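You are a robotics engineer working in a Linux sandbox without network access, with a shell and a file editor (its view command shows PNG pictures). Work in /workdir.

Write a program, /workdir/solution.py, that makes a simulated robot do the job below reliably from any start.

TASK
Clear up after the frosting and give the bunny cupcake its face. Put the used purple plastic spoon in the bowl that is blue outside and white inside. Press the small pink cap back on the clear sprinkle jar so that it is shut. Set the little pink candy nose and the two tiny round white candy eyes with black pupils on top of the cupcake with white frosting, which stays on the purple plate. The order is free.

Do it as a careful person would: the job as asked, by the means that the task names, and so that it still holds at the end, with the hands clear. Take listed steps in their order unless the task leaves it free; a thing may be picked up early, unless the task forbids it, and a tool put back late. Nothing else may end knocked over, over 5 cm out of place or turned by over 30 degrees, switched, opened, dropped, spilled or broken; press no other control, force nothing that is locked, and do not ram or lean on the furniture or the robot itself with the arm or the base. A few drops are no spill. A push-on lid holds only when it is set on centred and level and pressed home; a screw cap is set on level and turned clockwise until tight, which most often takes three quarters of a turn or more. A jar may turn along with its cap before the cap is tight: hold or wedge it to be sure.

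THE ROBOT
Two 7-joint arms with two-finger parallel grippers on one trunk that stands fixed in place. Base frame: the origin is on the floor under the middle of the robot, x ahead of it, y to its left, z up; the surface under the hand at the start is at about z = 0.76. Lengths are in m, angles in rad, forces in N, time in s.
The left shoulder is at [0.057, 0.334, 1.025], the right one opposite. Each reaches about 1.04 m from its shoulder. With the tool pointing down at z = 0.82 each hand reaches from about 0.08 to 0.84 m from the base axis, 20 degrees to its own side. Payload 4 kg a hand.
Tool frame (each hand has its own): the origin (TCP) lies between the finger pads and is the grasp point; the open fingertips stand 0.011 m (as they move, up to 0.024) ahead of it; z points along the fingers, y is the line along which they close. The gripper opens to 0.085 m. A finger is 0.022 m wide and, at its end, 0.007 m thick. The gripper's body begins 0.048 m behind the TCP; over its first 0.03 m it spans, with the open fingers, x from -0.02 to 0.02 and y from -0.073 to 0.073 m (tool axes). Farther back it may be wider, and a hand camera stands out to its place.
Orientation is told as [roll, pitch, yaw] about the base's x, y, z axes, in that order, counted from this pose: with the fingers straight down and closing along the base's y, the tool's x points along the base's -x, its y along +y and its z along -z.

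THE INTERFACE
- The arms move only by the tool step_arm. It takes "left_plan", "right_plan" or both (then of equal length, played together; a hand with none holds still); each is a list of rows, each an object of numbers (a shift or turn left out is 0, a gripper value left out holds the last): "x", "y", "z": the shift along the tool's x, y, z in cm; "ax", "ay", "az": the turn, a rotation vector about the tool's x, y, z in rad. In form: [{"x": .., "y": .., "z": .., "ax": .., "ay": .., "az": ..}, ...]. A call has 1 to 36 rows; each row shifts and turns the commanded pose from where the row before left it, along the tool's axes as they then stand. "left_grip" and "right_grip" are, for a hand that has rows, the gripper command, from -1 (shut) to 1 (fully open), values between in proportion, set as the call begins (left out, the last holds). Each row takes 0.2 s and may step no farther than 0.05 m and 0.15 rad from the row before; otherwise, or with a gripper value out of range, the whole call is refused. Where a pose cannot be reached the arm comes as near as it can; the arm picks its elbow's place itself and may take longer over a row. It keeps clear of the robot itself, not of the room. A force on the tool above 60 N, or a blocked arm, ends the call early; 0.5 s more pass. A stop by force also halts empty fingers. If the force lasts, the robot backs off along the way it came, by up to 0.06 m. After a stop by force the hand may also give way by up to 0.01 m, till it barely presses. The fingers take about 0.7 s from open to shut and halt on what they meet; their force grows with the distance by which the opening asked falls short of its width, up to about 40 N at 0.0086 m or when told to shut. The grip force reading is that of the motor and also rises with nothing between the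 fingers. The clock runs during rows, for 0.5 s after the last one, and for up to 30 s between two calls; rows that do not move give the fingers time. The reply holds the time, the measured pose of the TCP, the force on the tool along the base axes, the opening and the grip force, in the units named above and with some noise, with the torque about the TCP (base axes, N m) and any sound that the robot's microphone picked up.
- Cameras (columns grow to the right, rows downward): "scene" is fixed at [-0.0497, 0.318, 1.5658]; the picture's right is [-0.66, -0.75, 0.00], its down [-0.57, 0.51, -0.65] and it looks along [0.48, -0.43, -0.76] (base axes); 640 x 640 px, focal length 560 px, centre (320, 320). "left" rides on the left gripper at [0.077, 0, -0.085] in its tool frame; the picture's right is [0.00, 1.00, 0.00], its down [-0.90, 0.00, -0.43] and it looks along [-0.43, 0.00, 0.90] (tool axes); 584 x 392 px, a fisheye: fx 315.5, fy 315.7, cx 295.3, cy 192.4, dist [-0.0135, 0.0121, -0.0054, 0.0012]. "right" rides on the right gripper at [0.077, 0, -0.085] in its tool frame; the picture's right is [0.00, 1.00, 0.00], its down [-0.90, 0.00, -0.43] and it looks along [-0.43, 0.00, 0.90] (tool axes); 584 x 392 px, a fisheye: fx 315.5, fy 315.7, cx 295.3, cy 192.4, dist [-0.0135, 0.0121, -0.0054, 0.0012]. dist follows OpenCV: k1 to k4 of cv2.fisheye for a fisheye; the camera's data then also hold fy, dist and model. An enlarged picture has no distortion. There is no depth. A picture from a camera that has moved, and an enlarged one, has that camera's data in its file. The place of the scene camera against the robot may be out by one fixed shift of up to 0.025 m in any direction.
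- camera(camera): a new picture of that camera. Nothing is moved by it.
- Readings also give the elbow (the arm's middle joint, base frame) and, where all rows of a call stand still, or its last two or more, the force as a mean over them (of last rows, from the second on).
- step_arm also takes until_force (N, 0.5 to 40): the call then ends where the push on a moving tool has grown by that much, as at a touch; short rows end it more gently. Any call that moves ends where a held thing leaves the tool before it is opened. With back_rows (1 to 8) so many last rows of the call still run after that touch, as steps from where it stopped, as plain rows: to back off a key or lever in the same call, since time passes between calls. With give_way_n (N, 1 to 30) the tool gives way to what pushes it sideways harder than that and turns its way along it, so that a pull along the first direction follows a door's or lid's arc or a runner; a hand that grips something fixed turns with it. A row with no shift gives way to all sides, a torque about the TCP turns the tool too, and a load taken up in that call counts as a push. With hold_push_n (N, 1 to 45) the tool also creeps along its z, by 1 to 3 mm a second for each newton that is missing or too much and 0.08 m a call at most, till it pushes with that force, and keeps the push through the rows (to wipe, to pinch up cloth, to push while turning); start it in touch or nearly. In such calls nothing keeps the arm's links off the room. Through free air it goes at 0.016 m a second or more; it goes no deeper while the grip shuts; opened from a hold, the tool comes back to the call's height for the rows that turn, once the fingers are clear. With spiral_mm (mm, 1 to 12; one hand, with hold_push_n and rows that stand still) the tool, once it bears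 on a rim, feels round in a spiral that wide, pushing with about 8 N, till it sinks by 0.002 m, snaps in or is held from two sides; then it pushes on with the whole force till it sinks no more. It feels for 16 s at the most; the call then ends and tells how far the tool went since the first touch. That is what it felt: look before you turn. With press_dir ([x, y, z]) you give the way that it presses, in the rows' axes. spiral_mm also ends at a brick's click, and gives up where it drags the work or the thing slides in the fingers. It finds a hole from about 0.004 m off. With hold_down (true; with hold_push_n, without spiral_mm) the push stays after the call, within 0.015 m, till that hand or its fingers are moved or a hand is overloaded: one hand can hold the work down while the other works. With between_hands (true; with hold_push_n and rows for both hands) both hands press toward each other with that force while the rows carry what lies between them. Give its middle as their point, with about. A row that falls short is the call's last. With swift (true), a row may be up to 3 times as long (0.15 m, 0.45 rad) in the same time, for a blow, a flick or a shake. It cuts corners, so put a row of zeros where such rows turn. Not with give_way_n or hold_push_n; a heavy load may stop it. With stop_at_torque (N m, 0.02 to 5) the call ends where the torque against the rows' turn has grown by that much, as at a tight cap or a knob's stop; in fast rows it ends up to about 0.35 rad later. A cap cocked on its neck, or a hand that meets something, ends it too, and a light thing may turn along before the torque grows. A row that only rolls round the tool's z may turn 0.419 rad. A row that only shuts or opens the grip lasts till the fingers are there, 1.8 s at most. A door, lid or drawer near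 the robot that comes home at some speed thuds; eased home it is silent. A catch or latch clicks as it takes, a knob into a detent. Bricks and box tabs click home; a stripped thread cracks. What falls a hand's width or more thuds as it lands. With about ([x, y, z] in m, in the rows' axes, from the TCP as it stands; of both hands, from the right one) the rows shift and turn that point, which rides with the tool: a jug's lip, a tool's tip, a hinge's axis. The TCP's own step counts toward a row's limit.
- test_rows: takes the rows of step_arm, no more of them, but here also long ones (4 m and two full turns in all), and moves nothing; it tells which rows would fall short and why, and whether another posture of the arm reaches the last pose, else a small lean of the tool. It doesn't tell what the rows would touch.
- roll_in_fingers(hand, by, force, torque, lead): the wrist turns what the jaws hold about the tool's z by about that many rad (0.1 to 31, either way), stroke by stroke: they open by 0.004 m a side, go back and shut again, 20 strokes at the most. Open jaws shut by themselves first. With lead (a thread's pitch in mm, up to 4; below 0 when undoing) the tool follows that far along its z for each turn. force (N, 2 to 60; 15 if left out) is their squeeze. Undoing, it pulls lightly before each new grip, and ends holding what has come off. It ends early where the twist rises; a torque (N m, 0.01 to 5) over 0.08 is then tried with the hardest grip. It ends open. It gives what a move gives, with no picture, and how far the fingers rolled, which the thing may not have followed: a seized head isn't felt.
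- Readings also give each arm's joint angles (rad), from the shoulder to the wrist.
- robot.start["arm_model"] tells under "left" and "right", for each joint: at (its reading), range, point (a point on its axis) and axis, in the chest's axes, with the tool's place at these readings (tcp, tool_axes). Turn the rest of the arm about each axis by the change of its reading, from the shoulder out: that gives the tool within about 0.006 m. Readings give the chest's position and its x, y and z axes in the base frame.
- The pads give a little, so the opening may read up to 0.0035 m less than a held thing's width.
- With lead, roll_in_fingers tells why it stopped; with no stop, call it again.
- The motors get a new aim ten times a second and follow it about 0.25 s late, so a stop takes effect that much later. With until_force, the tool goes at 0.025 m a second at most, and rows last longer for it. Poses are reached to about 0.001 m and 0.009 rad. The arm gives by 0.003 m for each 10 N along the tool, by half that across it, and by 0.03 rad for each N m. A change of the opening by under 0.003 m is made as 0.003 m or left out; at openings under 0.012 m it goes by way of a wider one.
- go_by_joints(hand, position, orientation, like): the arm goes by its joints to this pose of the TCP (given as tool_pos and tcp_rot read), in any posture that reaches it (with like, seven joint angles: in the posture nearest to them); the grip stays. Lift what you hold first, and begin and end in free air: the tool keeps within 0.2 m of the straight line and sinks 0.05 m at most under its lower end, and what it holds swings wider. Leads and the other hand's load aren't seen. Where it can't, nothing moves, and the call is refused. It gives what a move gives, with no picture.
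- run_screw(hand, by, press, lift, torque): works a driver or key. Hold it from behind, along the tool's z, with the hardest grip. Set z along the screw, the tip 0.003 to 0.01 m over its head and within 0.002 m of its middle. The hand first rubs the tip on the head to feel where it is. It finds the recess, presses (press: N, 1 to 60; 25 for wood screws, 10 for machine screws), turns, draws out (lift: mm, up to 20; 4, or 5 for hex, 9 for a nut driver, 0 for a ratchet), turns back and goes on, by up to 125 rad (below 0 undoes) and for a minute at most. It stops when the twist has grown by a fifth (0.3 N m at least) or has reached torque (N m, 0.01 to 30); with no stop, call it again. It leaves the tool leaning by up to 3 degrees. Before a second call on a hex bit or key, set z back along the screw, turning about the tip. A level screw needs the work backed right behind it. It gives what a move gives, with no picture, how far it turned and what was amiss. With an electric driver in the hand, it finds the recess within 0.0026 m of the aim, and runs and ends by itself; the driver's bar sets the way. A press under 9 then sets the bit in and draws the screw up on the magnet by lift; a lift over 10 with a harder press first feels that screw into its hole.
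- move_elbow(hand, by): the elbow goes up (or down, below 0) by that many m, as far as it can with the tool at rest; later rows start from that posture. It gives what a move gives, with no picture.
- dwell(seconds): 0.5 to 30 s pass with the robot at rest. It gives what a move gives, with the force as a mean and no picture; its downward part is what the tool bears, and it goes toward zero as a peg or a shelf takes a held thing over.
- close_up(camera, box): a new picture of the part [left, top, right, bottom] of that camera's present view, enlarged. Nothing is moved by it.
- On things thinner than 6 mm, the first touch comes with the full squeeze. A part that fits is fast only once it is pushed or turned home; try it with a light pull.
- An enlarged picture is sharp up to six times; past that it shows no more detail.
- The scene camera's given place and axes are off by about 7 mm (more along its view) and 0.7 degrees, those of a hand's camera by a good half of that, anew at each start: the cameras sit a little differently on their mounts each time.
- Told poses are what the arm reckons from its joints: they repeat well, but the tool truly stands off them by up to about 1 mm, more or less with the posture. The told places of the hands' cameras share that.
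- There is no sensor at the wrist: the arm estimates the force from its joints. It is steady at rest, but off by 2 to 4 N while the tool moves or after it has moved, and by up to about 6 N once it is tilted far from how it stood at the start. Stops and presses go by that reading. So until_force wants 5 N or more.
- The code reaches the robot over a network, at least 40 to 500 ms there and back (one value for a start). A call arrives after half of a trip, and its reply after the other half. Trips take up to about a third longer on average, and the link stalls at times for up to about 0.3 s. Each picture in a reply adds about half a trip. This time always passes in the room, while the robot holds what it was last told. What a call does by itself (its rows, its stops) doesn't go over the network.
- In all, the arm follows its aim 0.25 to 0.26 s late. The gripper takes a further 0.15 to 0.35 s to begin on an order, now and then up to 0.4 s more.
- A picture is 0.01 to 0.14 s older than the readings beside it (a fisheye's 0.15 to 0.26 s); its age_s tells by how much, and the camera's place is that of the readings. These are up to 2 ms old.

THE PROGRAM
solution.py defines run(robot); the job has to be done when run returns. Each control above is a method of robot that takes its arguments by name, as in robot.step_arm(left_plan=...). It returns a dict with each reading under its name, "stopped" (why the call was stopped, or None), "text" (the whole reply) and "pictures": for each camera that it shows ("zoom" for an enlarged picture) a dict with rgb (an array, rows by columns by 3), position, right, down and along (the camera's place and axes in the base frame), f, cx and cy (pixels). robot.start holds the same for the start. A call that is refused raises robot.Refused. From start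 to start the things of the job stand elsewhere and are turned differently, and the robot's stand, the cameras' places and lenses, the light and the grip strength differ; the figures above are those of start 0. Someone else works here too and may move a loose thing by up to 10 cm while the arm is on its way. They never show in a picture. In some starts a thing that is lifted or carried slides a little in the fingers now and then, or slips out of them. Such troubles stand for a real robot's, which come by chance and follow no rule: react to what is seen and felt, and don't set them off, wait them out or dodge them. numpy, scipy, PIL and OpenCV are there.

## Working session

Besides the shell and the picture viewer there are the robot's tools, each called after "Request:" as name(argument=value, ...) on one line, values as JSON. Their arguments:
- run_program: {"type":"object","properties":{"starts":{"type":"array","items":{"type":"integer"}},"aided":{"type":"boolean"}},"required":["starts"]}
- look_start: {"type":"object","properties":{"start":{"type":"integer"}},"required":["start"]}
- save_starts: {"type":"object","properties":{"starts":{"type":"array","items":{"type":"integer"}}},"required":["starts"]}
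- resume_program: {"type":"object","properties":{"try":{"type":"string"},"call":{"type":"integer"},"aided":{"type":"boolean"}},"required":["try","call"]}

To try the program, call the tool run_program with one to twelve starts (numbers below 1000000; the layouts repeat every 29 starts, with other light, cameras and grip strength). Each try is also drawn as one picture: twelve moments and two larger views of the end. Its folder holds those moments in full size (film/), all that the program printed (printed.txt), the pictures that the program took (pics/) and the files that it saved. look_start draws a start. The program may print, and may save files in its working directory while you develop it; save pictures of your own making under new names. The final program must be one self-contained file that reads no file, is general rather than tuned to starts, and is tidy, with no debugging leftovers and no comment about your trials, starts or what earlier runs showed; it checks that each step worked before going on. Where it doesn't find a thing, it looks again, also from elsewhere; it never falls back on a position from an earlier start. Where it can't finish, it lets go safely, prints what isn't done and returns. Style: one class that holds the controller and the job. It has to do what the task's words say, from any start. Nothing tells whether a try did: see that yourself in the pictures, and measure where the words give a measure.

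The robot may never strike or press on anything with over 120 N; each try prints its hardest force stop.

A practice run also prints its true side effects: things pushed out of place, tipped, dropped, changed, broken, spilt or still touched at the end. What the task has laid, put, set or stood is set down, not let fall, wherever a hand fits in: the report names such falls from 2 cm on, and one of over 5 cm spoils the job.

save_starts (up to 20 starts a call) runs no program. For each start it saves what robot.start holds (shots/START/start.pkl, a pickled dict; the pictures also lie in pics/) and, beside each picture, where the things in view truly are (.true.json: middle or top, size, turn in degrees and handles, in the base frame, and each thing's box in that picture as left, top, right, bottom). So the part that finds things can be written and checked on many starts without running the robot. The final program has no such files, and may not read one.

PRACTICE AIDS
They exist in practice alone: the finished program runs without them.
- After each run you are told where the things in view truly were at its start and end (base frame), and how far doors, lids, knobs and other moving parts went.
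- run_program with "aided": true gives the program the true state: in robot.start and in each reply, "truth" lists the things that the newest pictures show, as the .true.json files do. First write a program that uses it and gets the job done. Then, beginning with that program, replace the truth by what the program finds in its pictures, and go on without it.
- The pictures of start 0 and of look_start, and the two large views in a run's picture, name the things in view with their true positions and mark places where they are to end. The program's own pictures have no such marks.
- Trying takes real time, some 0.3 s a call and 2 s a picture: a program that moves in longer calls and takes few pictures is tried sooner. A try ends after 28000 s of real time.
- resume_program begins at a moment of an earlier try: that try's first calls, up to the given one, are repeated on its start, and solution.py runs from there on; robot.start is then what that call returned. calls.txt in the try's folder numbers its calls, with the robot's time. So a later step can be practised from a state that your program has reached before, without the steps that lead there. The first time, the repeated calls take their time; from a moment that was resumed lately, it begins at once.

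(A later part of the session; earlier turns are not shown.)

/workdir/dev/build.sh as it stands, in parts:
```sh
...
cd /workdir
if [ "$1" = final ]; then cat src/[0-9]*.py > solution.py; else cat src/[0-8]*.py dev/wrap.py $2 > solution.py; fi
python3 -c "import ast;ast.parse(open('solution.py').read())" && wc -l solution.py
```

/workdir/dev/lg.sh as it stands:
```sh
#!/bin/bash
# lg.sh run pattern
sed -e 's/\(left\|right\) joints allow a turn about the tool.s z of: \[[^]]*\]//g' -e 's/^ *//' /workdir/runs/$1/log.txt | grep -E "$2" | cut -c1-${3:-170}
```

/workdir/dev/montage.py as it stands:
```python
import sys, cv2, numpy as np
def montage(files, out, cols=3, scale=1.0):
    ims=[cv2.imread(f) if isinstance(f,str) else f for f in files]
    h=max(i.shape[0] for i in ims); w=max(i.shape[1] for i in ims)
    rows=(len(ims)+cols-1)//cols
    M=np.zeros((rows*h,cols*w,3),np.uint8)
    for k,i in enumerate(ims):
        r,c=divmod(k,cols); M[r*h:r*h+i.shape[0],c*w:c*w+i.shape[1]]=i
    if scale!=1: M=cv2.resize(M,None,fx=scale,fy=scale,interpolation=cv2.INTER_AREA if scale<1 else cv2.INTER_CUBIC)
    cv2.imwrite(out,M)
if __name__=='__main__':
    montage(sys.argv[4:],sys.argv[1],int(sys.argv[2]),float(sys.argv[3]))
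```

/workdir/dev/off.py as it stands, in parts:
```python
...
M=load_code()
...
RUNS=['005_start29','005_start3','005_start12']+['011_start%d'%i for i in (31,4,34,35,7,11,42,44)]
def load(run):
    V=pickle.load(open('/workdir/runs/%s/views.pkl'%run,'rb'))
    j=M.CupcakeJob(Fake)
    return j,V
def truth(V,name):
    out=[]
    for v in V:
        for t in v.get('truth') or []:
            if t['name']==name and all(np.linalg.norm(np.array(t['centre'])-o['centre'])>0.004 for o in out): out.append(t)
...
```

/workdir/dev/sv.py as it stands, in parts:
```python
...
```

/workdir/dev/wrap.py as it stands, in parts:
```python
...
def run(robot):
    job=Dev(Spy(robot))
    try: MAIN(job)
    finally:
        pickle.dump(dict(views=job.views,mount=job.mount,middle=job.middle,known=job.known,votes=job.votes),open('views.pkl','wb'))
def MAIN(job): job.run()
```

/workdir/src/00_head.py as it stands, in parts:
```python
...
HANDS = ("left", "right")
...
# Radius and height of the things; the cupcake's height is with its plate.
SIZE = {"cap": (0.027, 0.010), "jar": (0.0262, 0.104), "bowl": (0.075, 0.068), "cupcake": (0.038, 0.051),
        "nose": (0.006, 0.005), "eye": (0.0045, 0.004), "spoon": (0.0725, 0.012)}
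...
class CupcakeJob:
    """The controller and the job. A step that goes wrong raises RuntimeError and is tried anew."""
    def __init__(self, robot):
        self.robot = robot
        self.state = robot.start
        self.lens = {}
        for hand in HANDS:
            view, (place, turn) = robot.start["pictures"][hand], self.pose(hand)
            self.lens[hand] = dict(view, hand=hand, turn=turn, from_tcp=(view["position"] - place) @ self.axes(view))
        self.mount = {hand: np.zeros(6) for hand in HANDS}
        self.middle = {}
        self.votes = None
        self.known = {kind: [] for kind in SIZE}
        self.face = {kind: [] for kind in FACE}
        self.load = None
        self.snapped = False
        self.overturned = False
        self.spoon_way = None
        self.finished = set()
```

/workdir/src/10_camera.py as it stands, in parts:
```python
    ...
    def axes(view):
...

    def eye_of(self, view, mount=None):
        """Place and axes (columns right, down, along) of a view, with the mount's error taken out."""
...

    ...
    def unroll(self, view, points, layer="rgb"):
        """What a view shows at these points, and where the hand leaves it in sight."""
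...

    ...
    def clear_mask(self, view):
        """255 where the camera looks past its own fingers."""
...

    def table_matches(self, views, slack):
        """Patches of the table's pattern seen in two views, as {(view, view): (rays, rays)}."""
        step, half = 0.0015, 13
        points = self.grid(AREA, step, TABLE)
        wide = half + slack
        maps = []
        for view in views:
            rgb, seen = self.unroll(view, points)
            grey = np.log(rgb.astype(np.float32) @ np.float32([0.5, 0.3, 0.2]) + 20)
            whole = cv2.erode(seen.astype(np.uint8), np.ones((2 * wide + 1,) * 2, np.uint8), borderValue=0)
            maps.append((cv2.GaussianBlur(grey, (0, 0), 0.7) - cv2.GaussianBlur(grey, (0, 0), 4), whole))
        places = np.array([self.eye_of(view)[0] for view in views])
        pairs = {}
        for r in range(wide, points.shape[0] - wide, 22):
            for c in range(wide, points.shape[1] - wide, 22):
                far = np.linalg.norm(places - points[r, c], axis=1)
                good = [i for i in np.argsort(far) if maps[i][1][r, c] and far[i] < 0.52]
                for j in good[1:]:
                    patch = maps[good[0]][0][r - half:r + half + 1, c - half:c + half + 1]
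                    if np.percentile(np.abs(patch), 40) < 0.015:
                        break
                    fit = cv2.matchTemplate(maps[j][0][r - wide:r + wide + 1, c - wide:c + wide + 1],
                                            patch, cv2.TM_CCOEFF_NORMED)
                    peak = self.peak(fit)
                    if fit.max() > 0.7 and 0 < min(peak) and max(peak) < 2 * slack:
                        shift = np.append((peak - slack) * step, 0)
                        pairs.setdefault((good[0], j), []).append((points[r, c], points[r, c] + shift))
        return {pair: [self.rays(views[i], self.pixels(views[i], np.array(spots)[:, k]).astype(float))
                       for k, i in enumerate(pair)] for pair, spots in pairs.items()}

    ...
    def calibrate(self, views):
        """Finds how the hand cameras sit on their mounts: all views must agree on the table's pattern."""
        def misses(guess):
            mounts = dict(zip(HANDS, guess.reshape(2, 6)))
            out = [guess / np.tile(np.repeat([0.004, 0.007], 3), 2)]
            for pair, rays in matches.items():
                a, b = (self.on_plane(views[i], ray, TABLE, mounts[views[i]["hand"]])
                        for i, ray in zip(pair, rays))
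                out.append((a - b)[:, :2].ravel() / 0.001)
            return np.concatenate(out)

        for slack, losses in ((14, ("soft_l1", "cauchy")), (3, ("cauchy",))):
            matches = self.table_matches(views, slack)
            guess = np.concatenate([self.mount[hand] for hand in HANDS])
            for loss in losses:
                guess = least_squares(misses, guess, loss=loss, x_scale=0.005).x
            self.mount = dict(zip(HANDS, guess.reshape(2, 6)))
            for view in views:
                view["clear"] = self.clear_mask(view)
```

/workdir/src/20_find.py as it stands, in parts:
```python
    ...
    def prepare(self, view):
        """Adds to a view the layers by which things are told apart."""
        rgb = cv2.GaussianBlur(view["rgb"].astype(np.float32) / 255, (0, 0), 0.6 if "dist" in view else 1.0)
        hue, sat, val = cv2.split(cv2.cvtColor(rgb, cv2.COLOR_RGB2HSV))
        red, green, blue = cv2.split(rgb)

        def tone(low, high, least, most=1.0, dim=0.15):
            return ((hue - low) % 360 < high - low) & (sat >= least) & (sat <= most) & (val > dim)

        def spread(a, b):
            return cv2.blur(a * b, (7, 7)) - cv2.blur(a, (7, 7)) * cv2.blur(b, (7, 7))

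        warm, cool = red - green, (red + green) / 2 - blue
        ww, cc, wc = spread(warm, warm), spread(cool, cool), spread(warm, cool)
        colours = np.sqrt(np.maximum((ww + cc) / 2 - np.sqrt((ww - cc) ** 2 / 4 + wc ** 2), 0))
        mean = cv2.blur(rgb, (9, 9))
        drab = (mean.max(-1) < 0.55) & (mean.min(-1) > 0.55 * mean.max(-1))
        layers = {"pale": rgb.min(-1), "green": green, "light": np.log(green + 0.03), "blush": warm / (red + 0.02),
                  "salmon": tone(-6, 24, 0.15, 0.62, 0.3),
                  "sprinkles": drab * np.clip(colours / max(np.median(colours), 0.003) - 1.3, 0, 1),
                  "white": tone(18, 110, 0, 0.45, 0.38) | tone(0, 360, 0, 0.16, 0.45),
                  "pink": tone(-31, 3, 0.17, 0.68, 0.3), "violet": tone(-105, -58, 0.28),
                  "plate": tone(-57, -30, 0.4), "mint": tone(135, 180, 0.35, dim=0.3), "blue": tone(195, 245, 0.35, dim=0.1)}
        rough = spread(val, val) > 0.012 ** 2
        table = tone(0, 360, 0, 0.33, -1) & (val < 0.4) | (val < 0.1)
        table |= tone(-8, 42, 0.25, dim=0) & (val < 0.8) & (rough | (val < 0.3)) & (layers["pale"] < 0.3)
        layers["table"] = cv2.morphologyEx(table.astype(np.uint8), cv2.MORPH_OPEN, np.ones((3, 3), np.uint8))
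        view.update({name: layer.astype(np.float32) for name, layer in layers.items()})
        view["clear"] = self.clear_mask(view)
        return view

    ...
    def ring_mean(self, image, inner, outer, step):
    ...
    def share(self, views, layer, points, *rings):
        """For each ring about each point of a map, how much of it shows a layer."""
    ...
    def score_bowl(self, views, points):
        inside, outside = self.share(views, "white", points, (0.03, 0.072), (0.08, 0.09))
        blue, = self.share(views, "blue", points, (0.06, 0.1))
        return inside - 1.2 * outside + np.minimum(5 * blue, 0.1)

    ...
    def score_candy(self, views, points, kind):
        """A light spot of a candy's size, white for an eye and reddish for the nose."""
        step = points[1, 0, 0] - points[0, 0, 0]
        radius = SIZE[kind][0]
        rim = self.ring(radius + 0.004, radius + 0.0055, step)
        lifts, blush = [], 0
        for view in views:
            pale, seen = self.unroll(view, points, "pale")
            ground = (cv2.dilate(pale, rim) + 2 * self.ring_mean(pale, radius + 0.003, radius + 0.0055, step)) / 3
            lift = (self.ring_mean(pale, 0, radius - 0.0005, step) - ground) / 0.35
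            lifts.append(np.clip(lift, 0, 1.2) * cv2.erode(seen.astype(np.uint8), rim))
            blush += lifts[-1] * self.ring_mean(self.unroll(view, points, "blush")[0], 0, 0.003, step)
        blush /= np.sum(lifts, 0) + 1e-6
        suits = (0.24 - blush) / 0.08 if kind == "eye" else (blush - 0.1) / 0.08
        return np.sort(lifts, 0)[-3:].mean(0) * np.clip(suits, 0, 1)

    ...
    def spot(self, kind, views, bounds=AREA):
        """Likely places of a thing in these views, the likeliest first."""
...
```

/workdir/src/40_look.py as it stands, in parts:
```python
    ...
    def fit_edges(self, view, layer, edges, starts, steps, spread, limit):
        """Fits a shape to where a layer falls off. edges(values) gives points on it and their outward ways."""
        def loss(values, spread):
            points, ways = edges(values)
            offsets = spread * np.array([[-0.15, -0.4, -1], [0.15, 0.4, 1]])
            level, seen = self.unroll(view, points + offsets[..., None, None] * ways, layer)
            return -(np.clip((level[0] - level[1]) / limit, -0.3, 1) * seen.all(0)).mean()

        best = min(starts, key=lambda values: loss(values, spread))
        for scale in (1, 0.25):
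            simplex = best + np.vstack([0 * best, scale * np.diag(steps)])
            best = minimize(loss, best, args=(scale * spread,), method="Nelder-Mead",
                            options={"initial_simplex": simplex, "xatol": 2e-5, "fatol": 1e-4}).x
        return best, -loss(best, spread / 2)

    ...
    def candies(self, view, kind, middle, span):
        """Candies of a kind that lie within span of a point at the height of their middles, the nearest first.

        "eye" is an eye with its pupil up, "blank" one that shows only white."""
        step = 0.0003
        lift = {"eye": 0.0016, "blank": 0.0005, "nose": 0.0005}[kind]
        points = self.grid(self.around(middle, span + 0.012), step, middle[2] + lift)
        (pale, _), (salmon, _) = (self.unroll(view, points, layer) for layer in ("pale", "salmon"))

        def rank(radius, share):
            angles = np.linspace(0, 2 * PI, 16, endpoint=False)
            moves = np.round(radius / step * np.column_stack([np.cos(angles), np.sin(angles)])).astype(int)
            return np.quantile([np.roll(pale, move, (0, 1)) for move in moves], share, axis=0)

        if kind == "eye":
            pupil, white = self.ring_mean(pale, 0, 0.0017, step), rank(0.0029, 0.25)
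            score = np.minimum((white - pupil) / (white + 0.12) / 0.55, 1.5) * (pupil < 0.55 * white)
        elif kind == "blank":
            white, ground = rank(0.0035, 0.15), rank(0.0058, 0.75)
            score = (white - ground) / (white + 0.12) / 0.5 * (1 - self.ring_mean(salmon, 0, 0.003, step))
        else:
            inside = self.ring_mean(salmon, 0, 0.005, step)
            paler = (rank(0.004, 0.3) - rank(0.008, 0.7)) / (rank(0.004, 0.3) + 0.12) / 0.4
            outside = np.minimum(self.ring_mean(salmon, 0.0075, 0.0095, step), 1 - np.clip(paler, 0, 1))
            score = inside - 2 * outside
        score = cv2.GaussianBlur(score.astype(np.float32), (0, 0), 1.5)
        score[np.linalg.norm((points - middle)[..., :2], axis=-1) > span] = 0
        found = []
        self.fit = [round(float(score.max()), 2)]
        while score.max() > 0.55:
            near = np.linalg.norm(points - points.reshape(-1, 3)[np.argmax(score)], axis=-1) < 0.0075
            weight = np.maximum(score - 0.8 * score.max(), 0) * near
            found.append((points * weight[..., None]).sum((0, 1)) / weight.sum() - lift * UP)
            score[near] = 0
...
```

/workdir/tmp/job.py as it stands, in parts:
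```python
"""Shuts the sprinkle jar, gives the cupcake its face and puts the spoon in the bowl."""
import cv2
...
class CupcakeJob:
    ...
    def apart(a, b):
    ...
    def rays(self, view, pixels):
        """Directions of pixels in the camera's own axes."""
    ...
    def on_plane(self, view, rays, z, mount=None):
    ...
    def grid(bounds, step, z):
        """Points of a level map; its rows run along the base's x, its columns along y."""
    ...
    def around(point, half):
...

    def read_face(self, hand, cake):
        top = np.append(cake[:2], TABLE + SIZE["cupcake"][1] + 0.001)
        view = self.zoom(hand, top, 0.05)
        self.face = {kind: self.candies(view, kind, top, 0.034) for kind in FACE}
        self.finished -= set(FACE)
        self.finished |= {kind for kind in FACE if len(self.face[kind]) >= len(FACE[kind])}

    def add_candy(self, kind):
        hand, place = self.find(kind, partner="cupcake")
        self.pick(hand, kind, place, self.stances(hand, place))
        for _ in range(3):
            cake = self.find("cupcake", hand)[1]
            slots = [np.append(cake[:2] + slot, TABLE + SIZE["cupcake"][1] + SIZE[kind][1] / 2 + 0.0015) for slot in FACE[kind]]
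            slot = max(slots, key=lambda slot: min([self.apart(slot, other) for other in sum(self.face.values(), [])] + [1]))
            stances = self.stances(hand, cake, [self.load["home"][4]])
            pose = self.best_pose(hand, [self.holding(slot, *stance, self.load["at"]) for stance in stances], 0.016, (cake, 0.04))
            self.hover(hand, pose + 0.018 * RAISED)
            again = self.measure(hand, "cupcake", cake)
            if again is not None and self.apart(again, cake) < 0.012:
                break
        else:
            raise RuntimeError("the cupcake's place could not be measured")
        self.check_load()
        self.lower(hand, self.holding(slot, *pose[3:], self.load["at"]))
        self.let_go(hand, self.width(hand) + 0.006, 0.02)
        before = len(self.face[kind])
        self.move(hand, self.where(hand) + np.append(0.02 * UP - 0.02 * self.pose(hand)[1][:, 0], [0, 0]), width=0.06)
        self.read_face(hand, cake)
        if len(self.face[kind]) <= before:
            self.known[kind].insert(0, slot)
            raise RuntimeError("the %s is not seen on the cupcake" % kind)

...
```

```bash
cd /workdir; python3 - <<'E'
p='src/20_find.py'; s=open(p).read()
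s=s.replace('''        rgb = cv2.GaussianBlur(view["rgb"].astype(np.float32) / 255, (0, 0), 0.6 if "dist" in view else 1.0)
''','''        gain = self.gain[view["hand"]]
        rgb = np.minimum(view["rgb"] * gain / 255, gain.min()).astype(np.float32)
        rgb = cv2.GaussianBlur(rgb, (0, 0), 0.6 if "dist" in view else 1.0)
''')
open(p,'w').write(s)
p='src/10_camera.py'; s=open(p).read()
s=s.replace('''    def table_matches(''','''    def white_balance(self, views):
        """Gains for red, green and blue that make the light sides of the fingers a plain grey."""
        greys = []
        for view in views:
            place, turn = view["tool"]
            sides = [[0.011, side * (view["width"] / 2 + 0.004), z] for side in (-1, 1) for z in np.linspace(-0.018, 0.004, 12)]
            greys += list(self.unroll(view, place + np.array([sides]) @ turn.T)[0][0])
        grey = np.median(greys, 0) + 0.5
        return grey.mean() / grey

    def table_matches(''')
s=s.replace('''            self.mount = dict(zip(HANDS, guess.reshape(2, 6)))
            for view in views:
                view["clear"] = self.clear_mask(view)
''','''            self.mount = dict(zip(HANDS, guess.reshape(2, 6)))
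            self.gain = {hand: self.white_balance([view for view in views if view["hand"] == hand]) for hand in HANDS}
            for view in views:
                self.prepare(view)
''')
open(p,'w').write(s)
p='src/00_head.py'; s=open(p).read()
s=s.replace('''        self.middle = {}
''','''        self.gain = {hand: np.ones(3) for hand in HANDS}
        self.middle = {}
''').replace('"cap": (0.027, 0.010)','"cap": (0.0264, 0.010)')
open(p,'w').write(s)
p='dev/wrap.py'; s=open(p).read()
s=s.replace("mount=job.mount,","mount=job.mount,gain=job.gain,")
open(p,'w').write(s)
p='dev/off.py'; s=open(p).read()
s+='''
def strip(v): return {k:x for k,x in v.items() if not(isinstance(x,np.ndarray) and x.ndim==2 and x.shape[0]>10)}
def dataset(name):
    """calibrated job + views; the first ten (or tagged) are the survey"""
    import os
    f='/workdir/tmp/ds_%s.pkl'%name
    j=M.CupcakeJob(Fake)
    if not os.path.exists(f):
        D=pickle.load(open('/workdir/runs/%s/views.pkl'%name,'rb'))
        if isinstance(D,dict) and 'gain' in D: j.mount,j.gain,V=D['mount'],D['gain'],D['views']; S=list(range(10))
        else:
            V=D['views'] if isinstance(D,dict) else [v for v in D if v['hand']!='scene']
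            S=list(range(10)) if isinstance(D,dict) else [i for i,v in enumerate(V) if v['tag']=='survey' or (name.startswith('005') and 'dist' in v)]
            for v in V: v['position']=v['tool'][0]+j.axes(v)@j.lens[v['hand']]['from_tcp']
            j.calibrate([j.prepare(V[i]) for i in S])
        pickle.dump((j.mount,j.gain,[strip(v) for v in V],S),open(f,'wb'))
    j.mount,j.gain,V,S=pickle.load(open(f,'rb'))
    return j,[V[i] for i in S],V
ALL=RUNS+['013_start%d'%s for s in (1,29,4,13)]
'''
open(p,'w').write(s)
E
cat > dev/t_col2.py <<'E'
from off import *
import collections
D=collections.defaultdict(list)
def disc(c,r0,r1,z,n=24):
    a=np.linspace(0,6.28,n,endpoint=False); r=np.linspace(r0,r1,3)[:,None]
    return np.stack([c[0]+r*np.cos(a),c[1]+r*np.sin(a),z+0*r*a],-1)
for run in ALL:
    j,S,V=dataset(run)
    for i,v in enumerate(V):
        if 'survey' in v['tag'] and i>12 and run.startswith('013'): continue
        v['clear']=j.clear_mask(v); g=j.gain[v['hand']]; v['bal']=np.minimum(v['rgb']*g/255,g.min()).astype(np.float32)
        near_='far' if 'dist' in v and v['tool'][0][2]>0.99 else 'near'
        for t in v['truth'] or []:
            c=np.array(t['centre']); n=t['name']; R=[]
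            if n=='jar cap': R=[('cap',disc(c,0.005,0.022,c[2]+0.005))]
            if n=='candy nose' and c[2]<0.765: R=[('nose',disc(c,0.0,0.0025,c[2]+0.002))]
            if n=='candy eye' and near_=='near' and 'dist' not in v and c[2]<0.765: R=[('eye',disc(c,0.0028,0.003,c[2]+0.001))]
            if n=='frosted cupcake': R=[('frost',disc(c,0.003,0.022,0.808)),('plate',disc(c+[0,-0.019,0],0.075,0.08,0.773))]
            if n=='cereal bowl': R=[('bowl',disc(c,0.02,0.06,0.828))]
            if n=='plastic spoon' and c[1]<0 and c[2]<0.77:
                a=np.radians(t['yaw']); R=[('spoon',(c+np.outer(np.linspace(-0.02,0.01,12),[np.cos(a),np.sin(a),0]))[None])]
            for name,P in R:
                col,ok=j.unroll(v,P,'bal')
                if ok.mean()>0.6 and np.linalg.norm(j.eye_of(v)[0]-c)<0.45:
                    hsv=cv2.cvtColor(np.median(col[ok],0)[None,None],cv2.COLOR_RGB2HSV)[0,0]; m=np.median(col[ok],0)
                    D[name,near_].append([(hsv[0]+180)%360-180,hsv[1],hsv[2],(m[0]-m[1])/(m[0]+0.02)])
np.set_printoptions(precision=2,suppress=True,linewidth=200)
for k in sorted(D):
    A=np.array(D[k]); q=np.percentile(A,[0,5,50,95,100],axis=0); print(k,len(A),'h',q[:,0].round(),'s',q[:,1],'v',q[:,2],'blush',q[:,3])
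E
cd dev; time python3 t_col2.py
```

```text
('bowl', 'far') 49 h [-176.  -96.  113.  180.  180.] s [0.   0.   0.02 0.06 0.07] v [0.71 0.73 0.87 0.93 0.97] blush [-0.05 -0.03 -0.01  0.03  0.03]
('bowl', 'near') 11 h [ 89.  93. 125. 180. 180.] s [0.   0.   0.03 0.04 0.04] v [0.79 0.8  0.87 0.97 0.99] blush [-0.04 -0.03 -0.02 -0.   -0.  ]
('cap', 'far') 48 h [-60. -51. -32. -25. -22.] s [0.15 0.19 0.32 0.36 0.39] v [0.74 0.77 0.87 0.92 0.94] blush [0.15 0.18 0.31 0.35 0.38]
('cap', 'near') 98 h [-61. -60. -36. -25. -22.] s [0.14 0.19 0.29 0.37 0.38] v [0.69 0.78 0.87 0.89 0.93] blush [0.13 0.18 0.29 0.36 0.37]
('eye', 'near') 51 h [-179.   19.  180.  180.  180.] s [0.   0.   0.03 0.08 0.19] v [0.52 0.56 0.88 0.95 0.96] blush [-0.09 -0.08 -0.02 -0.    0.13]
('frost', 'far') 32 h [ 48.  52.  68. 180. 180.] s [0.   0.   0.09 0.16 0.18] v [0.4  0.57 0.88 0.95 0.96] blush [-0.1  -0.06 -0.    0.02  0.03]
('frost', 'near') 29 h [  0.   0.  69. 180. 180.] s [0.   0.   0.06 0.14 0.15] v [0.81 0.83 0.87 0.89 0.94] blush [-0.06 -0.05 -0.01  0.    0.  ]
('nose', 'far') 59 h [-60. -60.  -3.   5. 180.] s [0.   0.   0.25 0.37 0.38] v [0.75 0.78 0.88 0.93 0.96] blush [-0.    0.    0.24  0.36  0.37]
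('nose', 'near') 73 h [-147.  -51.   -1.    4.    5.] s [0.   0.06 0.31 0.39 0.44] v [0.47 0.71 0.87 0.91 0.96] blush [-0.    0.06  0.29  0.37  0.4 ]
('plate', 'far') 44 h [-68. -67. -63. -58. -56.] s [0.65 0.66 0.7  0.73 0.75] v [0.43 0.45 0.56 0.65 0.69] blush [0.61 0.63 0.67 0.7  0.72]
('plate', 'near') 38 h [-66. -66. -64. -61. -61.] s [0.62 0.66 0.7  0.71 0.72] v [0.47 0.5  0.57 0.67 0.68] blush [0.59 0.63 0.66 0.68 0.68]
('spoon', 'far') 36 h [-93. -90. -88. -85. -85.] s [0.58 0.59 0.63 0.65 0.66] v [0.48 0.57 0.77 0.88 0.93] blush [0.39 0.4  0.46 0.5  0.5 ]
('spoon', 'near') 18 h [-91. -90. -89. -88. -87.] s [0.6  0.61 0.63 0.65 0.66] v [0.71 0.74 0.8  0.88 0.94] blush [0.41 0.43 0.45 0.48 0.48]
real	0m58.359s
user	1m3.491s
sys	0m2.232s
```

```bash
cd /workdir; python3 - <<'E'
p='src/20_find.py'; s=open(p).read()
a=s.index('                  "salmon": tone'); b=s.index('        rough = spread')
s=s[:a]+'''                  "sprinkles": drab * np.clip(colours / max(np.median(colours), 0.003) - 1.3, 0, 1),
                  "white": tone(25, 130, 0, 0.35, 0.35) | tone(0, 360, 0, 0.16, 0.42),
                  "salmon": tone(-30, 14, 0.12, 0.6, 0.25), "pink": tone(-62, -14, 0.11, 0.55, 0.22),
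                  "violet": tone(-105, -77, 0.35), "plate": tone(-75, -40, 0.35),
                  "mint": tone(135, 185, 0.35, dim=0.3), "blue": tone(195, 245, 0.45, dim=0.1)}
'''+s[b:]
s=s.replace('tone(-8, 42, 0.25, dim=0)','tone(-14, 42, 0.2, dim=0)')
open(p,'w').write(s)
E
cat > dev/t_det.py <<'E'
from off import *
N={'cap':'jar cap','jar':'sprinkle jar','bowl':'cereal bowl','cupcake':'frosted cupcake','nose':'candy nose','eye':'candy eye','spoon':'plastic spoon'}
kinds=sys.argv[1].split(',') if len(sys.argv)>1 else list(N)
runs=sys.argv[2:] or ALL
for run in runs:
    j,S,V=dataset(run)
    for v in S: j.prepare(v)
    out=run.replace('start','').ljust(7)
    for k in kinds:
        j.scores=[]; F=j.spot(k,S); T=truth(S,N[k]); out+=' |'+k[:3]
        for i,f in enumerate(F):
            d=min([j.apart(f,t['centre']) for t in T]+[9])*1000; sc='%.2f'%j.scores[i] if j.scores else ''
            out+=' %s(%s)'%(sc[1:] if sc[:1]=='0' else sc,'%.0f'%d if d<40 else 'X')
    print(out,flush=True)
E
cd dev; time python3 t_det.py
```

```text
005_29  |cap .99(1) |jar .64(5) .39(X) .30(X) .24(X) |bow 1.08(1) |cup .99(2) |nos .97(2) |eye 1.20(1) 1.20(X) 1.20(1) .65(X) |spo (3)
005_3   |cap 1.00(1) |jar .84(23) .33(X) .32(X) .31(X) |bow 1.05(0) |cup .99(2) |nos 1.03(1) .53(X) |eye 1.20(1) 1.20(0) |spo (1)
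005_12  |cap 1.00(1) |jar .91(5) .29(X) .24(X) |bow 1.07(2) |cup 1.00(3) |nos 1.06(0) .53(X) |eye 1.20(1) 1.20(1) |spo (4)
011_31  |cap 1.00(2) |jar .69(6) .43(X) .41(X) .37(X) |bow 1.06(0) |cup 1.00(2) |nos 1.15(1) |eye 1.20(0) 1.20(0) .67(X) .63(X) |spo (1)
011_4   |cap .99(1) |jar .83(2) .53(X) .27(X) .26(X) |bow 1.08(1) |cup 1.00(3) |nos 1.12(0) .55(X) |eye 1.20(1) 1.20(1) .63(X) |spo (1)
011_34  |cap 1.00(1) |jar .75(14) .40(X) .31(X) .26(X) |bow 1.07(1) |cup .99(4) |nos 1.20(0) |eye 1.20(1) 1.16(1) .91(X) .65(X) |spo (1)
011_35  |cap .99(1) |jar .78(1) .29(X) .25(X) |bow 1.10(1) |cup .99(3) |nos .96(1) |eye 1.20(0) 1.20(1) |spo (2)
011_7   |cap 1.00(1) |jar .74(14) .41(X) .24(X) .22(X) |bow 1.09(0) |cup 1.00(2) |nos 1.04(1) |eye 1.18(1) 1.13(1) |spo (4)
011_11  |cap .99(2) |jar .74(1) .27(X) .24(X) .23(X) |bow 1.07(2) |cup .99(3) |nos 1.01(3) |eye 1.20(2) 1.20(1) .97(X) .69(X) |spo (4)
011_42  |cap .99(1) |jar .90(11) .48(X) .32(X) .32(X) |bow 1.08(1) |cup 1.00(3) |nos 1.08(1) |eye 1.20(X) 1.20(1) 1.20(0) .66(X) |spo (1)
011_44  |cap .99(1) |jar .77(1) .26(X) |bow 1.08(1) |cup 1.00(3) |nos 1.19(1) |eye 1.20(0) 1.20(1) 1.17(X) |spo (2)
013_1   |cap .99(1) |jar .74(6) .30(X) .28(X) .27(X) |bow 1.06(1) |cup 1.00(2) |nos 1.19(0) |eye 1.20(0) 1.20(1) |spo (0)
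013_29  |cap .99(1) |jar .63(3) .35(X) .28(X) .26(X) |bow 1.08(0) |cup .99(3) |nos .89(1) .51(X) |eye 1.20(0) 1.20(X) 1.17(1) .62(X) |spo (3)
013_4   |cap .99(1) |jar .80(3) .38(X) .28(X) .27(X) |bow 1.08(1) |cup 1.00(3) |nos 1.11(0) |eye 1.20(1) 1.20(1) .66(X) .62(X) |spo (2)
013_13  |cap .99(2) |jar .77(7) .36(X) .31(X) .28(X) |bow 1.08(1) |cup 1.00(2) |nos 1.11(0) |eye 1.20(0) 1.20(1) .74(X) .66(X) |spo (3)
real	1m3.168s
user	1m3.281s
sys	0m2.659s
```

```bash
cd /workdir/dev; cat > t_fe.py <<'E'
from off import *
ims=[]
for run in ('005_start29','011_start42','011_start44','011_start11','011_start34','013_start29'):
    j,S,V=dataset(run)
    for v in S: j.prepare(v)
    F=j.spot('eye',S); T=truth(S,'candy eye')
    for f,sc in zip(F,j.scores):
        if sc>0.9:
            ok=min(j.apart(f,t['centre']) for t in T)<0.01
            if ok and len(ims)>0 and run!='011_start42': continue
            print(run,np.round(f,3),sc,ok)
            P=j.grid(j.around(f,0.03),0.0005,0.762); L=[(np.linalg.norm(j.eye_of(v)[0]-f),j.unroll(v,P)) for v in S]
            L=[c for d,(c,m) in sorted(L,key=lambda x:x[0]) if m[60,60]][:3]
            ims.append(np.vstack([c[...,::-1] for c in L]))
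montage(ims,'/workdir/tmp/m1.png',12,1.2)
E
python3 t_fe.py
```

```text
005_start29 [0.541 0.055 0.762] 1.2 True
005_start29 [0.576 0.166 0.762] 1.2 False
011_start42 [ 0.565 -0.083  0.762] 1.2 False
011_start42 [0.633 0.17  0.762] 1.2 True
011_start42 [0.64  0.194 0.762] 1.2 True
011_start44 [0.705 0.073 0.762] 1.17 False
011_start11 [ 0.632 -0.132  0.762] 0.97 False
011_start34 [0.58  0.054 0.762] 0.91 False
013_start29 [0.575 0.166 0.762] 1.2 False
```

View /workdir/tmp/m1.png

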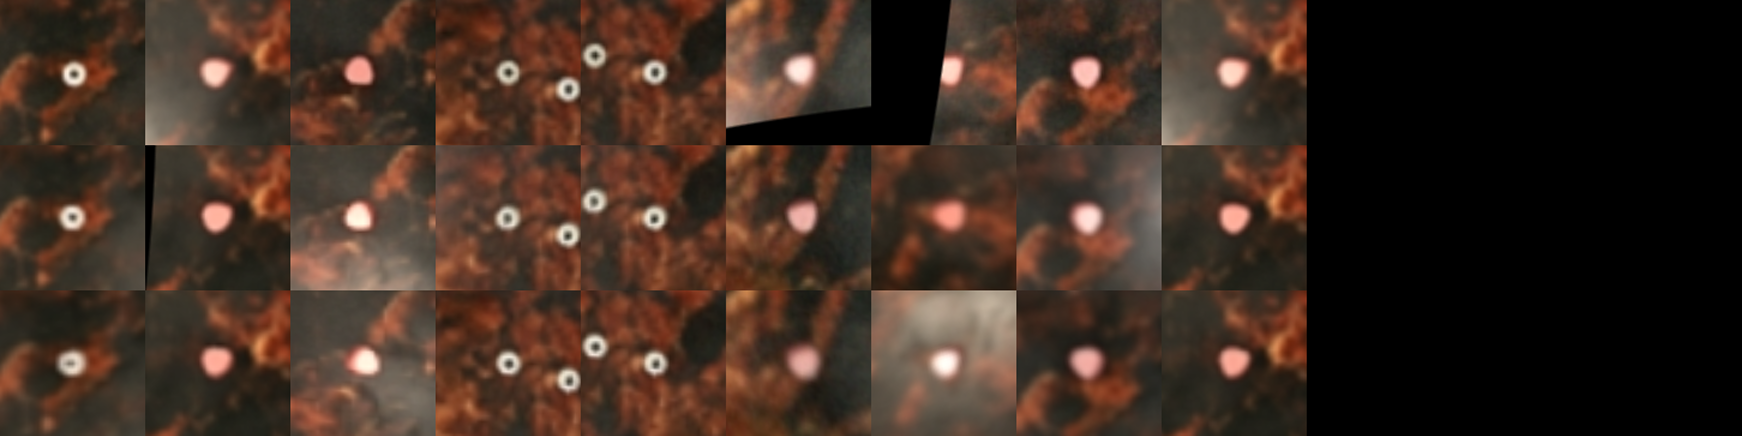

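```bash
cd /workdir; dev/lg.sh 013_start4 "." 175 | awk '/stow_spoon/{f=1} f' | head -42; echo ....; dev/lg.sh 013_start4 "." 175 | awk '/VIEW 75/{f=1} f' | grep -vE "^(>|!!)" | head -42; echo ....; dev/lg.sh 013_start1 "." 175 | tail -22
```

```text
> stow_spoon
> find spoon
> park left
#254 l t498.8 n15 [0.3597 0.4386 1.0396] F [2.7, -0.9, -1.2] w 0.0259 g0.0 
> peer right spoon [0.3541 -0.2714 0.7650] 0
#255 r t502.4 n13 [0.3138 -0.2717 0.9195] F [-0.3, 0.6, 0.9] w 0.0852 g0.0 
#256 VIEW 109
> measure right spoon [0.3541 -0.2714 0.7650]
< measure [0.3518 -0.2781 0.7650] ERR[spoon] mm [-1.2 -1.1] z 0.766 tilt 0 cpu0.0
> pick right spoon [0.3518 -0.2781 0.7650] ((-8.4756, 0), (-5.3340, 0), (-2.1925, 0), (0.9491, 0) ..)
> best_pose right ([0.3505 -0.2772 0.7837 -8.4756 0.0000], [0.3531 -0.2791 0.7837 -5.3340 0.0000], [0.3505 -0.2772 0.7837 -2.1925 0.0000], [0.3531 -0.2791 0.7837 0.9491 0.0000
< best_pose [0.3505 -0.2772 0.7837 4.0907 0.0000] cpu0.1
#257 r t506.8 n14 [0.3504 -0.2772 0.8542] F [-1.2, -1.4, 0.5] w 0.0605 g0.0 
> measure right spoon [0.3518 -0.2781 0.7650]
#258 VIEW 110
< measure [0.3510 -0.2793 0.7650] ERR[spoon] mm [-2.  -2.3] z 0.766 tilt 0 cpu0.1
#259 r t509.8 n7 [0.3499 -0.2781 0.8018] F [-1.5, -1.1, 1.0] w 0.0283 g0.0 
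#260 r t511.8 n6 [0.3502 -0.2783 0.7882] F [-0.5, -0.4, 0.8] w 0.0283 g0.0 
#261 r t514.3 n12 [0.3503 -0.2780 0.7837] F [-0.5, -0.8, 0.7] w 0.0283 g0.0  stopped in row 8 (right hand): the force on the tool changed by as much as was asked; the commande
#262 r t515.3 n1 [0.3507 -0.2781 0.7847] F [-0.3, -0.8, -0.2] w 0.0283 g0.0 
> close_on right spoon
#263 r t517.3 n4 [0.3504 -0.2780 0.7847] F [-0.7, -1.0, 0.4] w 0.0149 g24.1 
#264 r t519.4 n6 [0.3503 -0.2778 0.7992] F [-1.2, 0.0, -0.5] w 0.0149 g24.0 
> check_load
> find bowl right
> peer right bowl [0.5429 -0.2004 0.8280] 0
#265 r t523.5 n16 [0.4894 -0.2731 0.9299] F [-0.9, -0.5, 0.8] w 0.0149 g23.9 
#266 VIEW 111
> measure right bowl [0.5429 -0.2004 0.8280]
< measure None  cpu0.0
> peer right bowl [0.2048 0.5350 0.8280] 0
#267 r t532.1 n36 [0.2411 0.3411 0.9270] F [0.1, -0.3, 0.3] w 0.0149 g23.7 
#268 r t533.9 n8 [0.1762 0.3553 0.9274] F [-0.9, -1.3, 0.0] w 0.0149 g23.8 right hand out of reach, approached as far as the arm can: row 4 (row 4: the arm would meet the othe
!! RuntimeError a pose is out of reach
!! RuntimeError a pose is out of reach
!! RuntimeError a pose is out of reach
> recover
> put_back
#269 r t535.2 n36 [0.1762 0.3555 0.9279] F [-1.0, -1.2, 0.2] w 0.0149 g24.3 right hand out of reach, approached as far as the arm can: row 2 (row 2: the arm would meet the oth
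!! RuntimeError a pose is out of reach
> put_back
#270 r t536.5 n36 [0.1761 0.3555 0.9278] F [-0.8, -0.9, 0.2] w 0.0149 g23.4 right hand out of reach, approached as far as the arm can: row 2 (row 2: the arm would meet the oth
....
#130 VIEW 75
< candies ([0.6123 0.2107 0.7762]) ERR[nose] mm [-0.7  2.7] z 0.776 tilt 0 fit (0.8400) cpu0.0
#131 l t273.4 n21 [0.4086 0.0279 0.8685] F [-1.0, 0.4, 0.6] w 0.0120 g15.7 
#132 VIEW 76
< measure [0.3812 -0.0302 0.8020] ERR[cupcake] mm [0.2 0.8] z 0.789 tilt None cpu0.0
< best_pose [0.4038 -0.0308 0.8367 1.2032 -0.0020] cpu0.1
#133 l t276.5 n8 [0.4042 -0.0311 0.8552] F [1.3, -0.7, 0.5] w 0.0120 g15.8 
#134 VIEW 77
< measure [0.3824 -0.0310 0.8020] ERR[cupcake] mm [1.4 0. ] z 0.789 tilt None cpu0.1
#135 VIEW 78
< candies () fit (0.1000) cpu0.0
#136 l t279.7 n21 [0.4796 0.0558 0.8557] F [-0.7, -0.8, -1.1] w 0.0007 g1.4  stopped in row 7 (left hand): the held thing left the tool; the commanded pose is now the measured
#137 l t281.4 n4 [0.4795 0.0555 0.8559] F [0.3, -2.1, -0.3] w 0.0079 g0.0 
#138 l t283.8 n8 [0.4798 0.0559 0.9053] F [0.5, -1.3, -0.9] w 0.0079 g0.1 
#139 l t286.1 n7 [0.4933 0.0937 0.9198] F [-0.8, -2.4, 0.5] w 0.0199 g0.0 
#140 VIEW 79
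#141 VIEW 80
< candies () fit (0.3800) cpu0.0
< measure None  cpu0.1
#142 l t290.0 n9 [0.5894 0.0515 0.9199] F [0.8, 0.1, -1.2] w 0.0199 g0.1 
#143 VIEW 81
#144 VIEW 82
< candies ([0.5735 0.0157 0.7625]) ERR[nose] mm [-0.5  1.7] z 0.762 tilt 0 fit (0.9900) cpu0.0
< measure [0.5735 0.0157 0.7625] ERR[nose] mm [-0.5  1.7] z 0.762 tilt 0 cpu0.1
< best_pose [0.5748 0.0152 0.7842 1.1977 0.0000] cpu0.2
#145 l t294.0 n9 [0.5753 0.0151 0.8093] F [0.3, 0.3, -0.2] w 0.0233 g0.0 
#146 l t295.9 n5 [0.5744 0.0147 0.8047] F [-1.5, 0.3, -0.5] w 0.0233 g0.0 
#147 VIEW 83
< candies () fit (0.5200) cpu0.0
< measure None  cpu0.1
#148 l t298.5 n4 [0.5744 0.0147 0.8048] F [-1.3, 0.4, -0.6] w 0.0312 g0.1 
#149 l t302.1 n14 [0.5743 0.0155 0.9042] F [-0.9, -0.6, 0.7] w 0.0312 g0.1 
#150 l t304.4 n7 [0.5880 0.0526 0.9201] F [-1.0, -0.6, -0.9] w 0.0199 g0.1 
#151 VIEW 84
#152 VIEW 85
< candies ([0.5732 0.0156 0.7625]) ERR[nose] mm [-0.8  1.6] z 0.762 tilt 0 fit (1.0000) cpu0.0
< measure [0.5732 0.0156 0.7625] ERR[nose] mm [-0.8  1.6] z 0.762 tilt 0 cpu0.1
< best_pose [0.5745 0.0151 0.7842 1.1973 0.0000] cpu0.2
#153 l t308.5 n9 [0.5748 0.0151 0.8091] F [-1.4, -0.7, 1.4] w 0.0233 g0.0 
#154 l t310.1 n4 [0.5750 0.0151 0.8040] F [0.5, -1.5, 0.6] w 0.0233 g0.0 
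#155 VIEW 86
< candies () fit (0.4700) cpu0.0
....
#248 r t424.7 n4 [0.5203 -0.3778 0.7848] F [-2.0, 1.1, 0.6] w 0.0140 g24.0 
#249 r t426.5 n6 [0.5200 -0.3774 0.7991] F [-1.1, 0.1, -0.6] w 0.0140 g23.5 
> check_load
> find bowl right
> peer right bowl [0.5608 -0.2488 0.8280] 0
#250 r t430.4 n16 [0.4719 -0.2622 0.9297] F [-0.2, -1.2, 0.9] w 0.0140 g24.5 
#251 VIEW 64
> measure right bowl [0.5608 -0.2488 0.8280]
< measure [0.5583 -0.2507 0.8280] ERR[bowl] mm [-3.7 -0.7] z 0.794 tilt 0 cpu0.0
> best_pose right ([0.5683 -0.2354 0.8226 1.1078 -0.5200], [0.5667 -0.2345 0.8226 1.2074 -0.5200], [0.5651 -0.2337 0.8226 1.3071 -0.5200], [0.5634 -0.2331 0.8226 1.4067 -0.520
< best_pose [0.5400 -0.2514 0.8226 3.2994 -0.5200] cpu0.1
#252 r t433.5 n10 [0.5394 -0.2517 0.9017] F [-4.4, 0.7, 0.6] w 0.0140 g23.7 
#253 r t434.9 n4 [0.5404 -0.2512 0.8979] F [-3.8, 0.5, 1.8] w 0.0140 g24.7 
#254 r t436.8 n6 [0.5395 -0.2514 0.8422] F [-1.8, -0.6, 0.3] w 0.0140 g23.2 
#255 r t440.1 n18 [0.5404 -0.2515 0.8231] F [-0.7, 1.1, 1.6] w 0.0140 g23.9  stopped in row 13 (right hand): the force on the tool changed by as much as was asked; the command
> let_go right 0.0300 0.0900
#256 r t441.9 n4 [0.5400 -0.2515 0.8230] F [-2.0, 0.5, 0.0] w 0.0296 g0.0 
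#257 r t445.0 n12 [0.5400 -0.2508 0.9136] F [-2.5, 0.3, 0.3] w 0.0296 g0.1 
> park left
> park right
#258 r t446.5 n17 [0.5407 -0.2511 1.0118] F [-2.5, -1.4, 2.3] w 0.0296 g0.0 right hand out of reach, approached as far as the arm can: row 4 (row 4: joint 6 at its end (1 is a
!! RuntimeError a pose is out of reach
```

```bash
cd /workdir; python3 dev/sv.py 4 440 013_start4:111,82,83,86,110 013_start1:64 013_start29:79,-1; grep -A3 "#258" runs/013_start1/log.txt | cut -c1-400; tail -3 runs/013_start1/calls.txt | cut -c1-600; tail -2 runs/013_start1/printed.txt | cut -c1-300
```

```text
  #258 r t446.5 n17 [0.5407 -0.2511 1.0118] F [-2.5, -1.4, 2.3] w 0.0296 g0.0 right hand out of reach, approached as far as the arm can: row 4 (row 4: joint 6 at its end (1 is at the shoul right joints allow a turn about the tool's z of: [3.142, -3.142]
  !! RuntimeError a pose is out of reach
256 441.9 s step_arm
257 445.0 s step_arm
258 446.5 s step_arm
    raise RuntimeError(why or "a pose is out of reach")
RuntimeError: a pose is out of reach
```

View /workdir/tmp/m1.png

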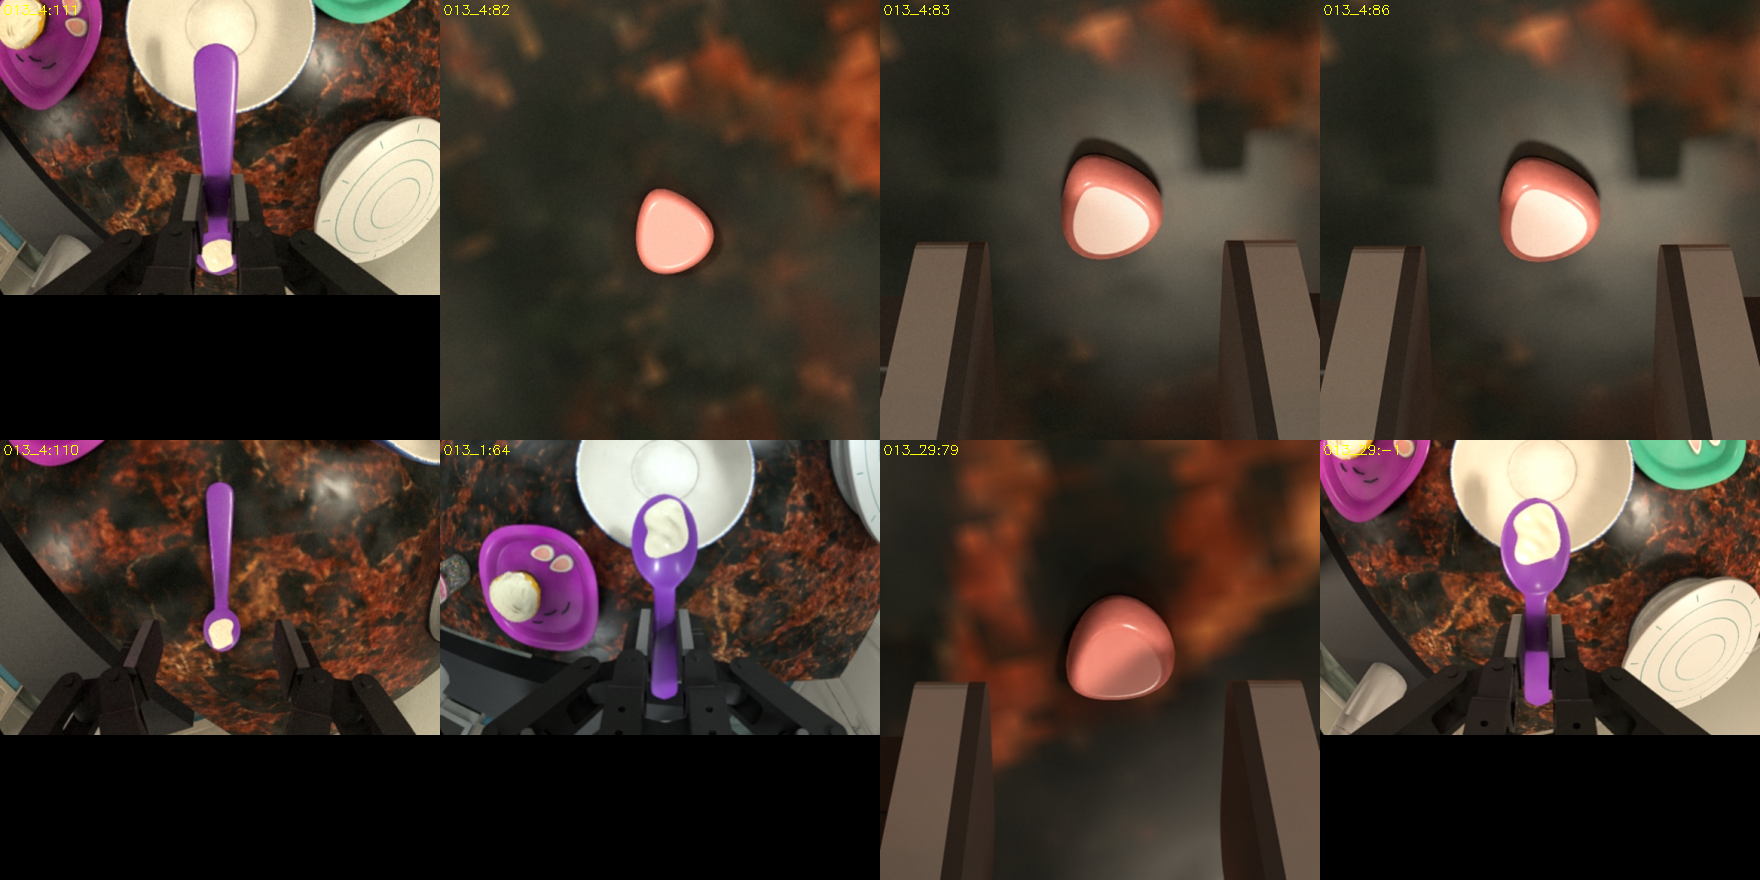

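```bash
cd /workdir; python3 - <<'E'
p='src/20_find.py'; s=open(p).read()
s=s.replace('(0.24 - blush) / 0.08 if kind == "eye" else (blush - 0.1) / 0.08','(0.16 - blush) / 0.08 if kind == "eye" else (blush - 0.05) / 0.08')
s=s.replace('''        blue, = self.share(views, "blue", points, (0.06, 0.1))
        return inside - 1.2 * outside + np.minimum(5 * blue, 0.1)''','''        spoon, = self.share(views, "violet", points, (0.03, 0.072))
        blue, = self.share(views, "blue", points, (0.06, 0.1))
        return inside + spoon - 1.2 * outside + np.minimum(5 * blue, 0.1)''')
open(p,'w').write(s)

p='src/40_look.py'; s=open(p).read()
s=s.replace('''            level, seen = self.unroll(view, points + offsets[..., None, None] * ways, layer)
            return -(np.clip((level[0] - level[1]) / limit, -0.3, 1) * seen.all(0)).mean()''','''            level = self.unroll(view, points + offsets[..., None, None] * ways, layer)[0]
            return -np.clip((level[0] - level[1]) / limit, -0.3, 1).mean()''')
s=s.replace("return best, -loss(best, spread / 2)","return best, -loss(best, spread)")
s=s.replace('''            score = inside - 2 * outside
''','''            glare = self.ring_mean(white, 0, 0.005, step) * np.minimum(inside / 0.3, 1)
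            score = inside + glare * (1 - 0.5 * self.ring_mean(white, 0.0075, 0.0095, step)) - 2 * outside
''')
s=s.replace('''        (pale, _), (salmon, _) = (self.unroll(view, points, layer) for layer in ("pale", "salmon"))
''','''        pale, salmon, white = (self.unroll(view, points, layer)[0] for layer in ("pale", "salmon", "white"))
''')
s=s.replace('''            pupil, white = self.ring_mean(pale, 0, 0.0017, step), rank(0.0029, 0.25)
            score = np.minimum((white - pupil) / (white + 0.12) / 0.55, 1.5) * (pupil < 0.55 * white)
        elif kind == "blank":
            white, ground = rank(0.0035, 0.15), rank(0.0058, 0.75)
            score = (white - ground) / (white + 0.12) / 0.5 * (1 - self.ring_mean(salmon, 0, 0.003, step))''','''            pupil, ball = self.ring_mean(pale, 0, 0.0017, step), rank(0.0029, 0.25)
            score = np.minimum((ball - pupil) / (ball + 0.12) / 0.55, 1.5) * (pupil < 0.55 * ball)
        elif kind == "blank":
            ball, ground = rank(0.0035, 0.15), rank(0.0058, 0.75)
            score = (ball - ground) / (ball + 0.12) / 0.5 * (1 - self.ring_mean(salmon, 0, 0.0055, step))''')
open(p,'w').write(s)
E
cat > dev/t_candy.py <<'E'
from off import *
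import collections
bad=[]; st=collections.defaultdict(list)
for run in sys.argv[1:]:
    j,S,V=dataset(run)
    for i,v in enumerate(V):
        if 'dist' in v or not v['tag'].endswith(('measure','read_face','add_candy')) or 'add_candy' not in v['tag']: continue
        j.prepare(v); face=not v['tag'].endswith('measure'); z=0.812 if face else 0.7622
        c=j.on_plane(v,j.rays(v,np.array([292.,292])),z); span=0.034 if face else 0.012
        T=[t for t in v['truth'] if t['name'].startswith('candy') and j.apart(t['centre'],c)<span-0.001 and abs(t['centre'][2]-z)<0.008]
        for k in ('nose','eye')+(() if face else ('blank',)):
            F=j.candies(v,k,c,span); tt=[t for t in T if t['name']=='candy '+k.replace('blank','eye')]
            if k=='blank' and tt and tt[0]['tilt']<90: continue
            if k=='eye': tt=[t for t in tt if t['tilt']<90]
            key=(k,'face' if face else 'table','there' if tt else 'absent'); st[key].append(j.fit[0])
            if len(F)!=len(tt): bad.append((run,i,k,len(F),len(tt),j.fit))
            for t in tt:
                if F: f=min(F,key=lambda f:j.apart(f,t['centre'])); st[(k,key[1],'err')].append(np.r_[(f-t['centre'])[:2],0]@v['tool'][1]*1000)
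np.set_printoptions(precision=2,suppress=True)
for k in sorted(st):
    A=np.array(st[k]); print(k,len(A),*( ('mean',A.mean(0)[:2],'max',np.abs(A).max(0)[:2]) if k[2]=='err' else (np.percentile(A,[0,5,50,95,100]),)))
print(bad)
E
cd dev; python3 t_candy.py 013_start1 013_start29 013_start4 013_start13
```

```text
('blank', 'table', 'absent') 29 [0.   0.   0.02 0.5  1.35]
('eye', 'table', 'absent') 29 [0.   0.   0.   0.35 1.05]
('eye', 'table', 'err') 39 mean [-0.5   0.63] max [1.17 1.2 ]
('eye', 'table', 'there') 39 [1.   1.01 1.05 1.11 1.12]
('nose', 'table', 'absent') 45 [0.   0.   0.   0.13 0.66]
('nose', 'table', 'err') 23 mean [-0.5   1.08] max [1.44 1.9 ]
('nose', 'table', 'there') 23 [0.89 0.92 1.   1.39 1.81]
[('013_start4', 91, 'eye', 1, 0, [1.05]), ('013_start4', 91, 'blank', 1, 0, [1.35]), ('013_start13', 58, 'nose', 1, 0, [0.66])]
```

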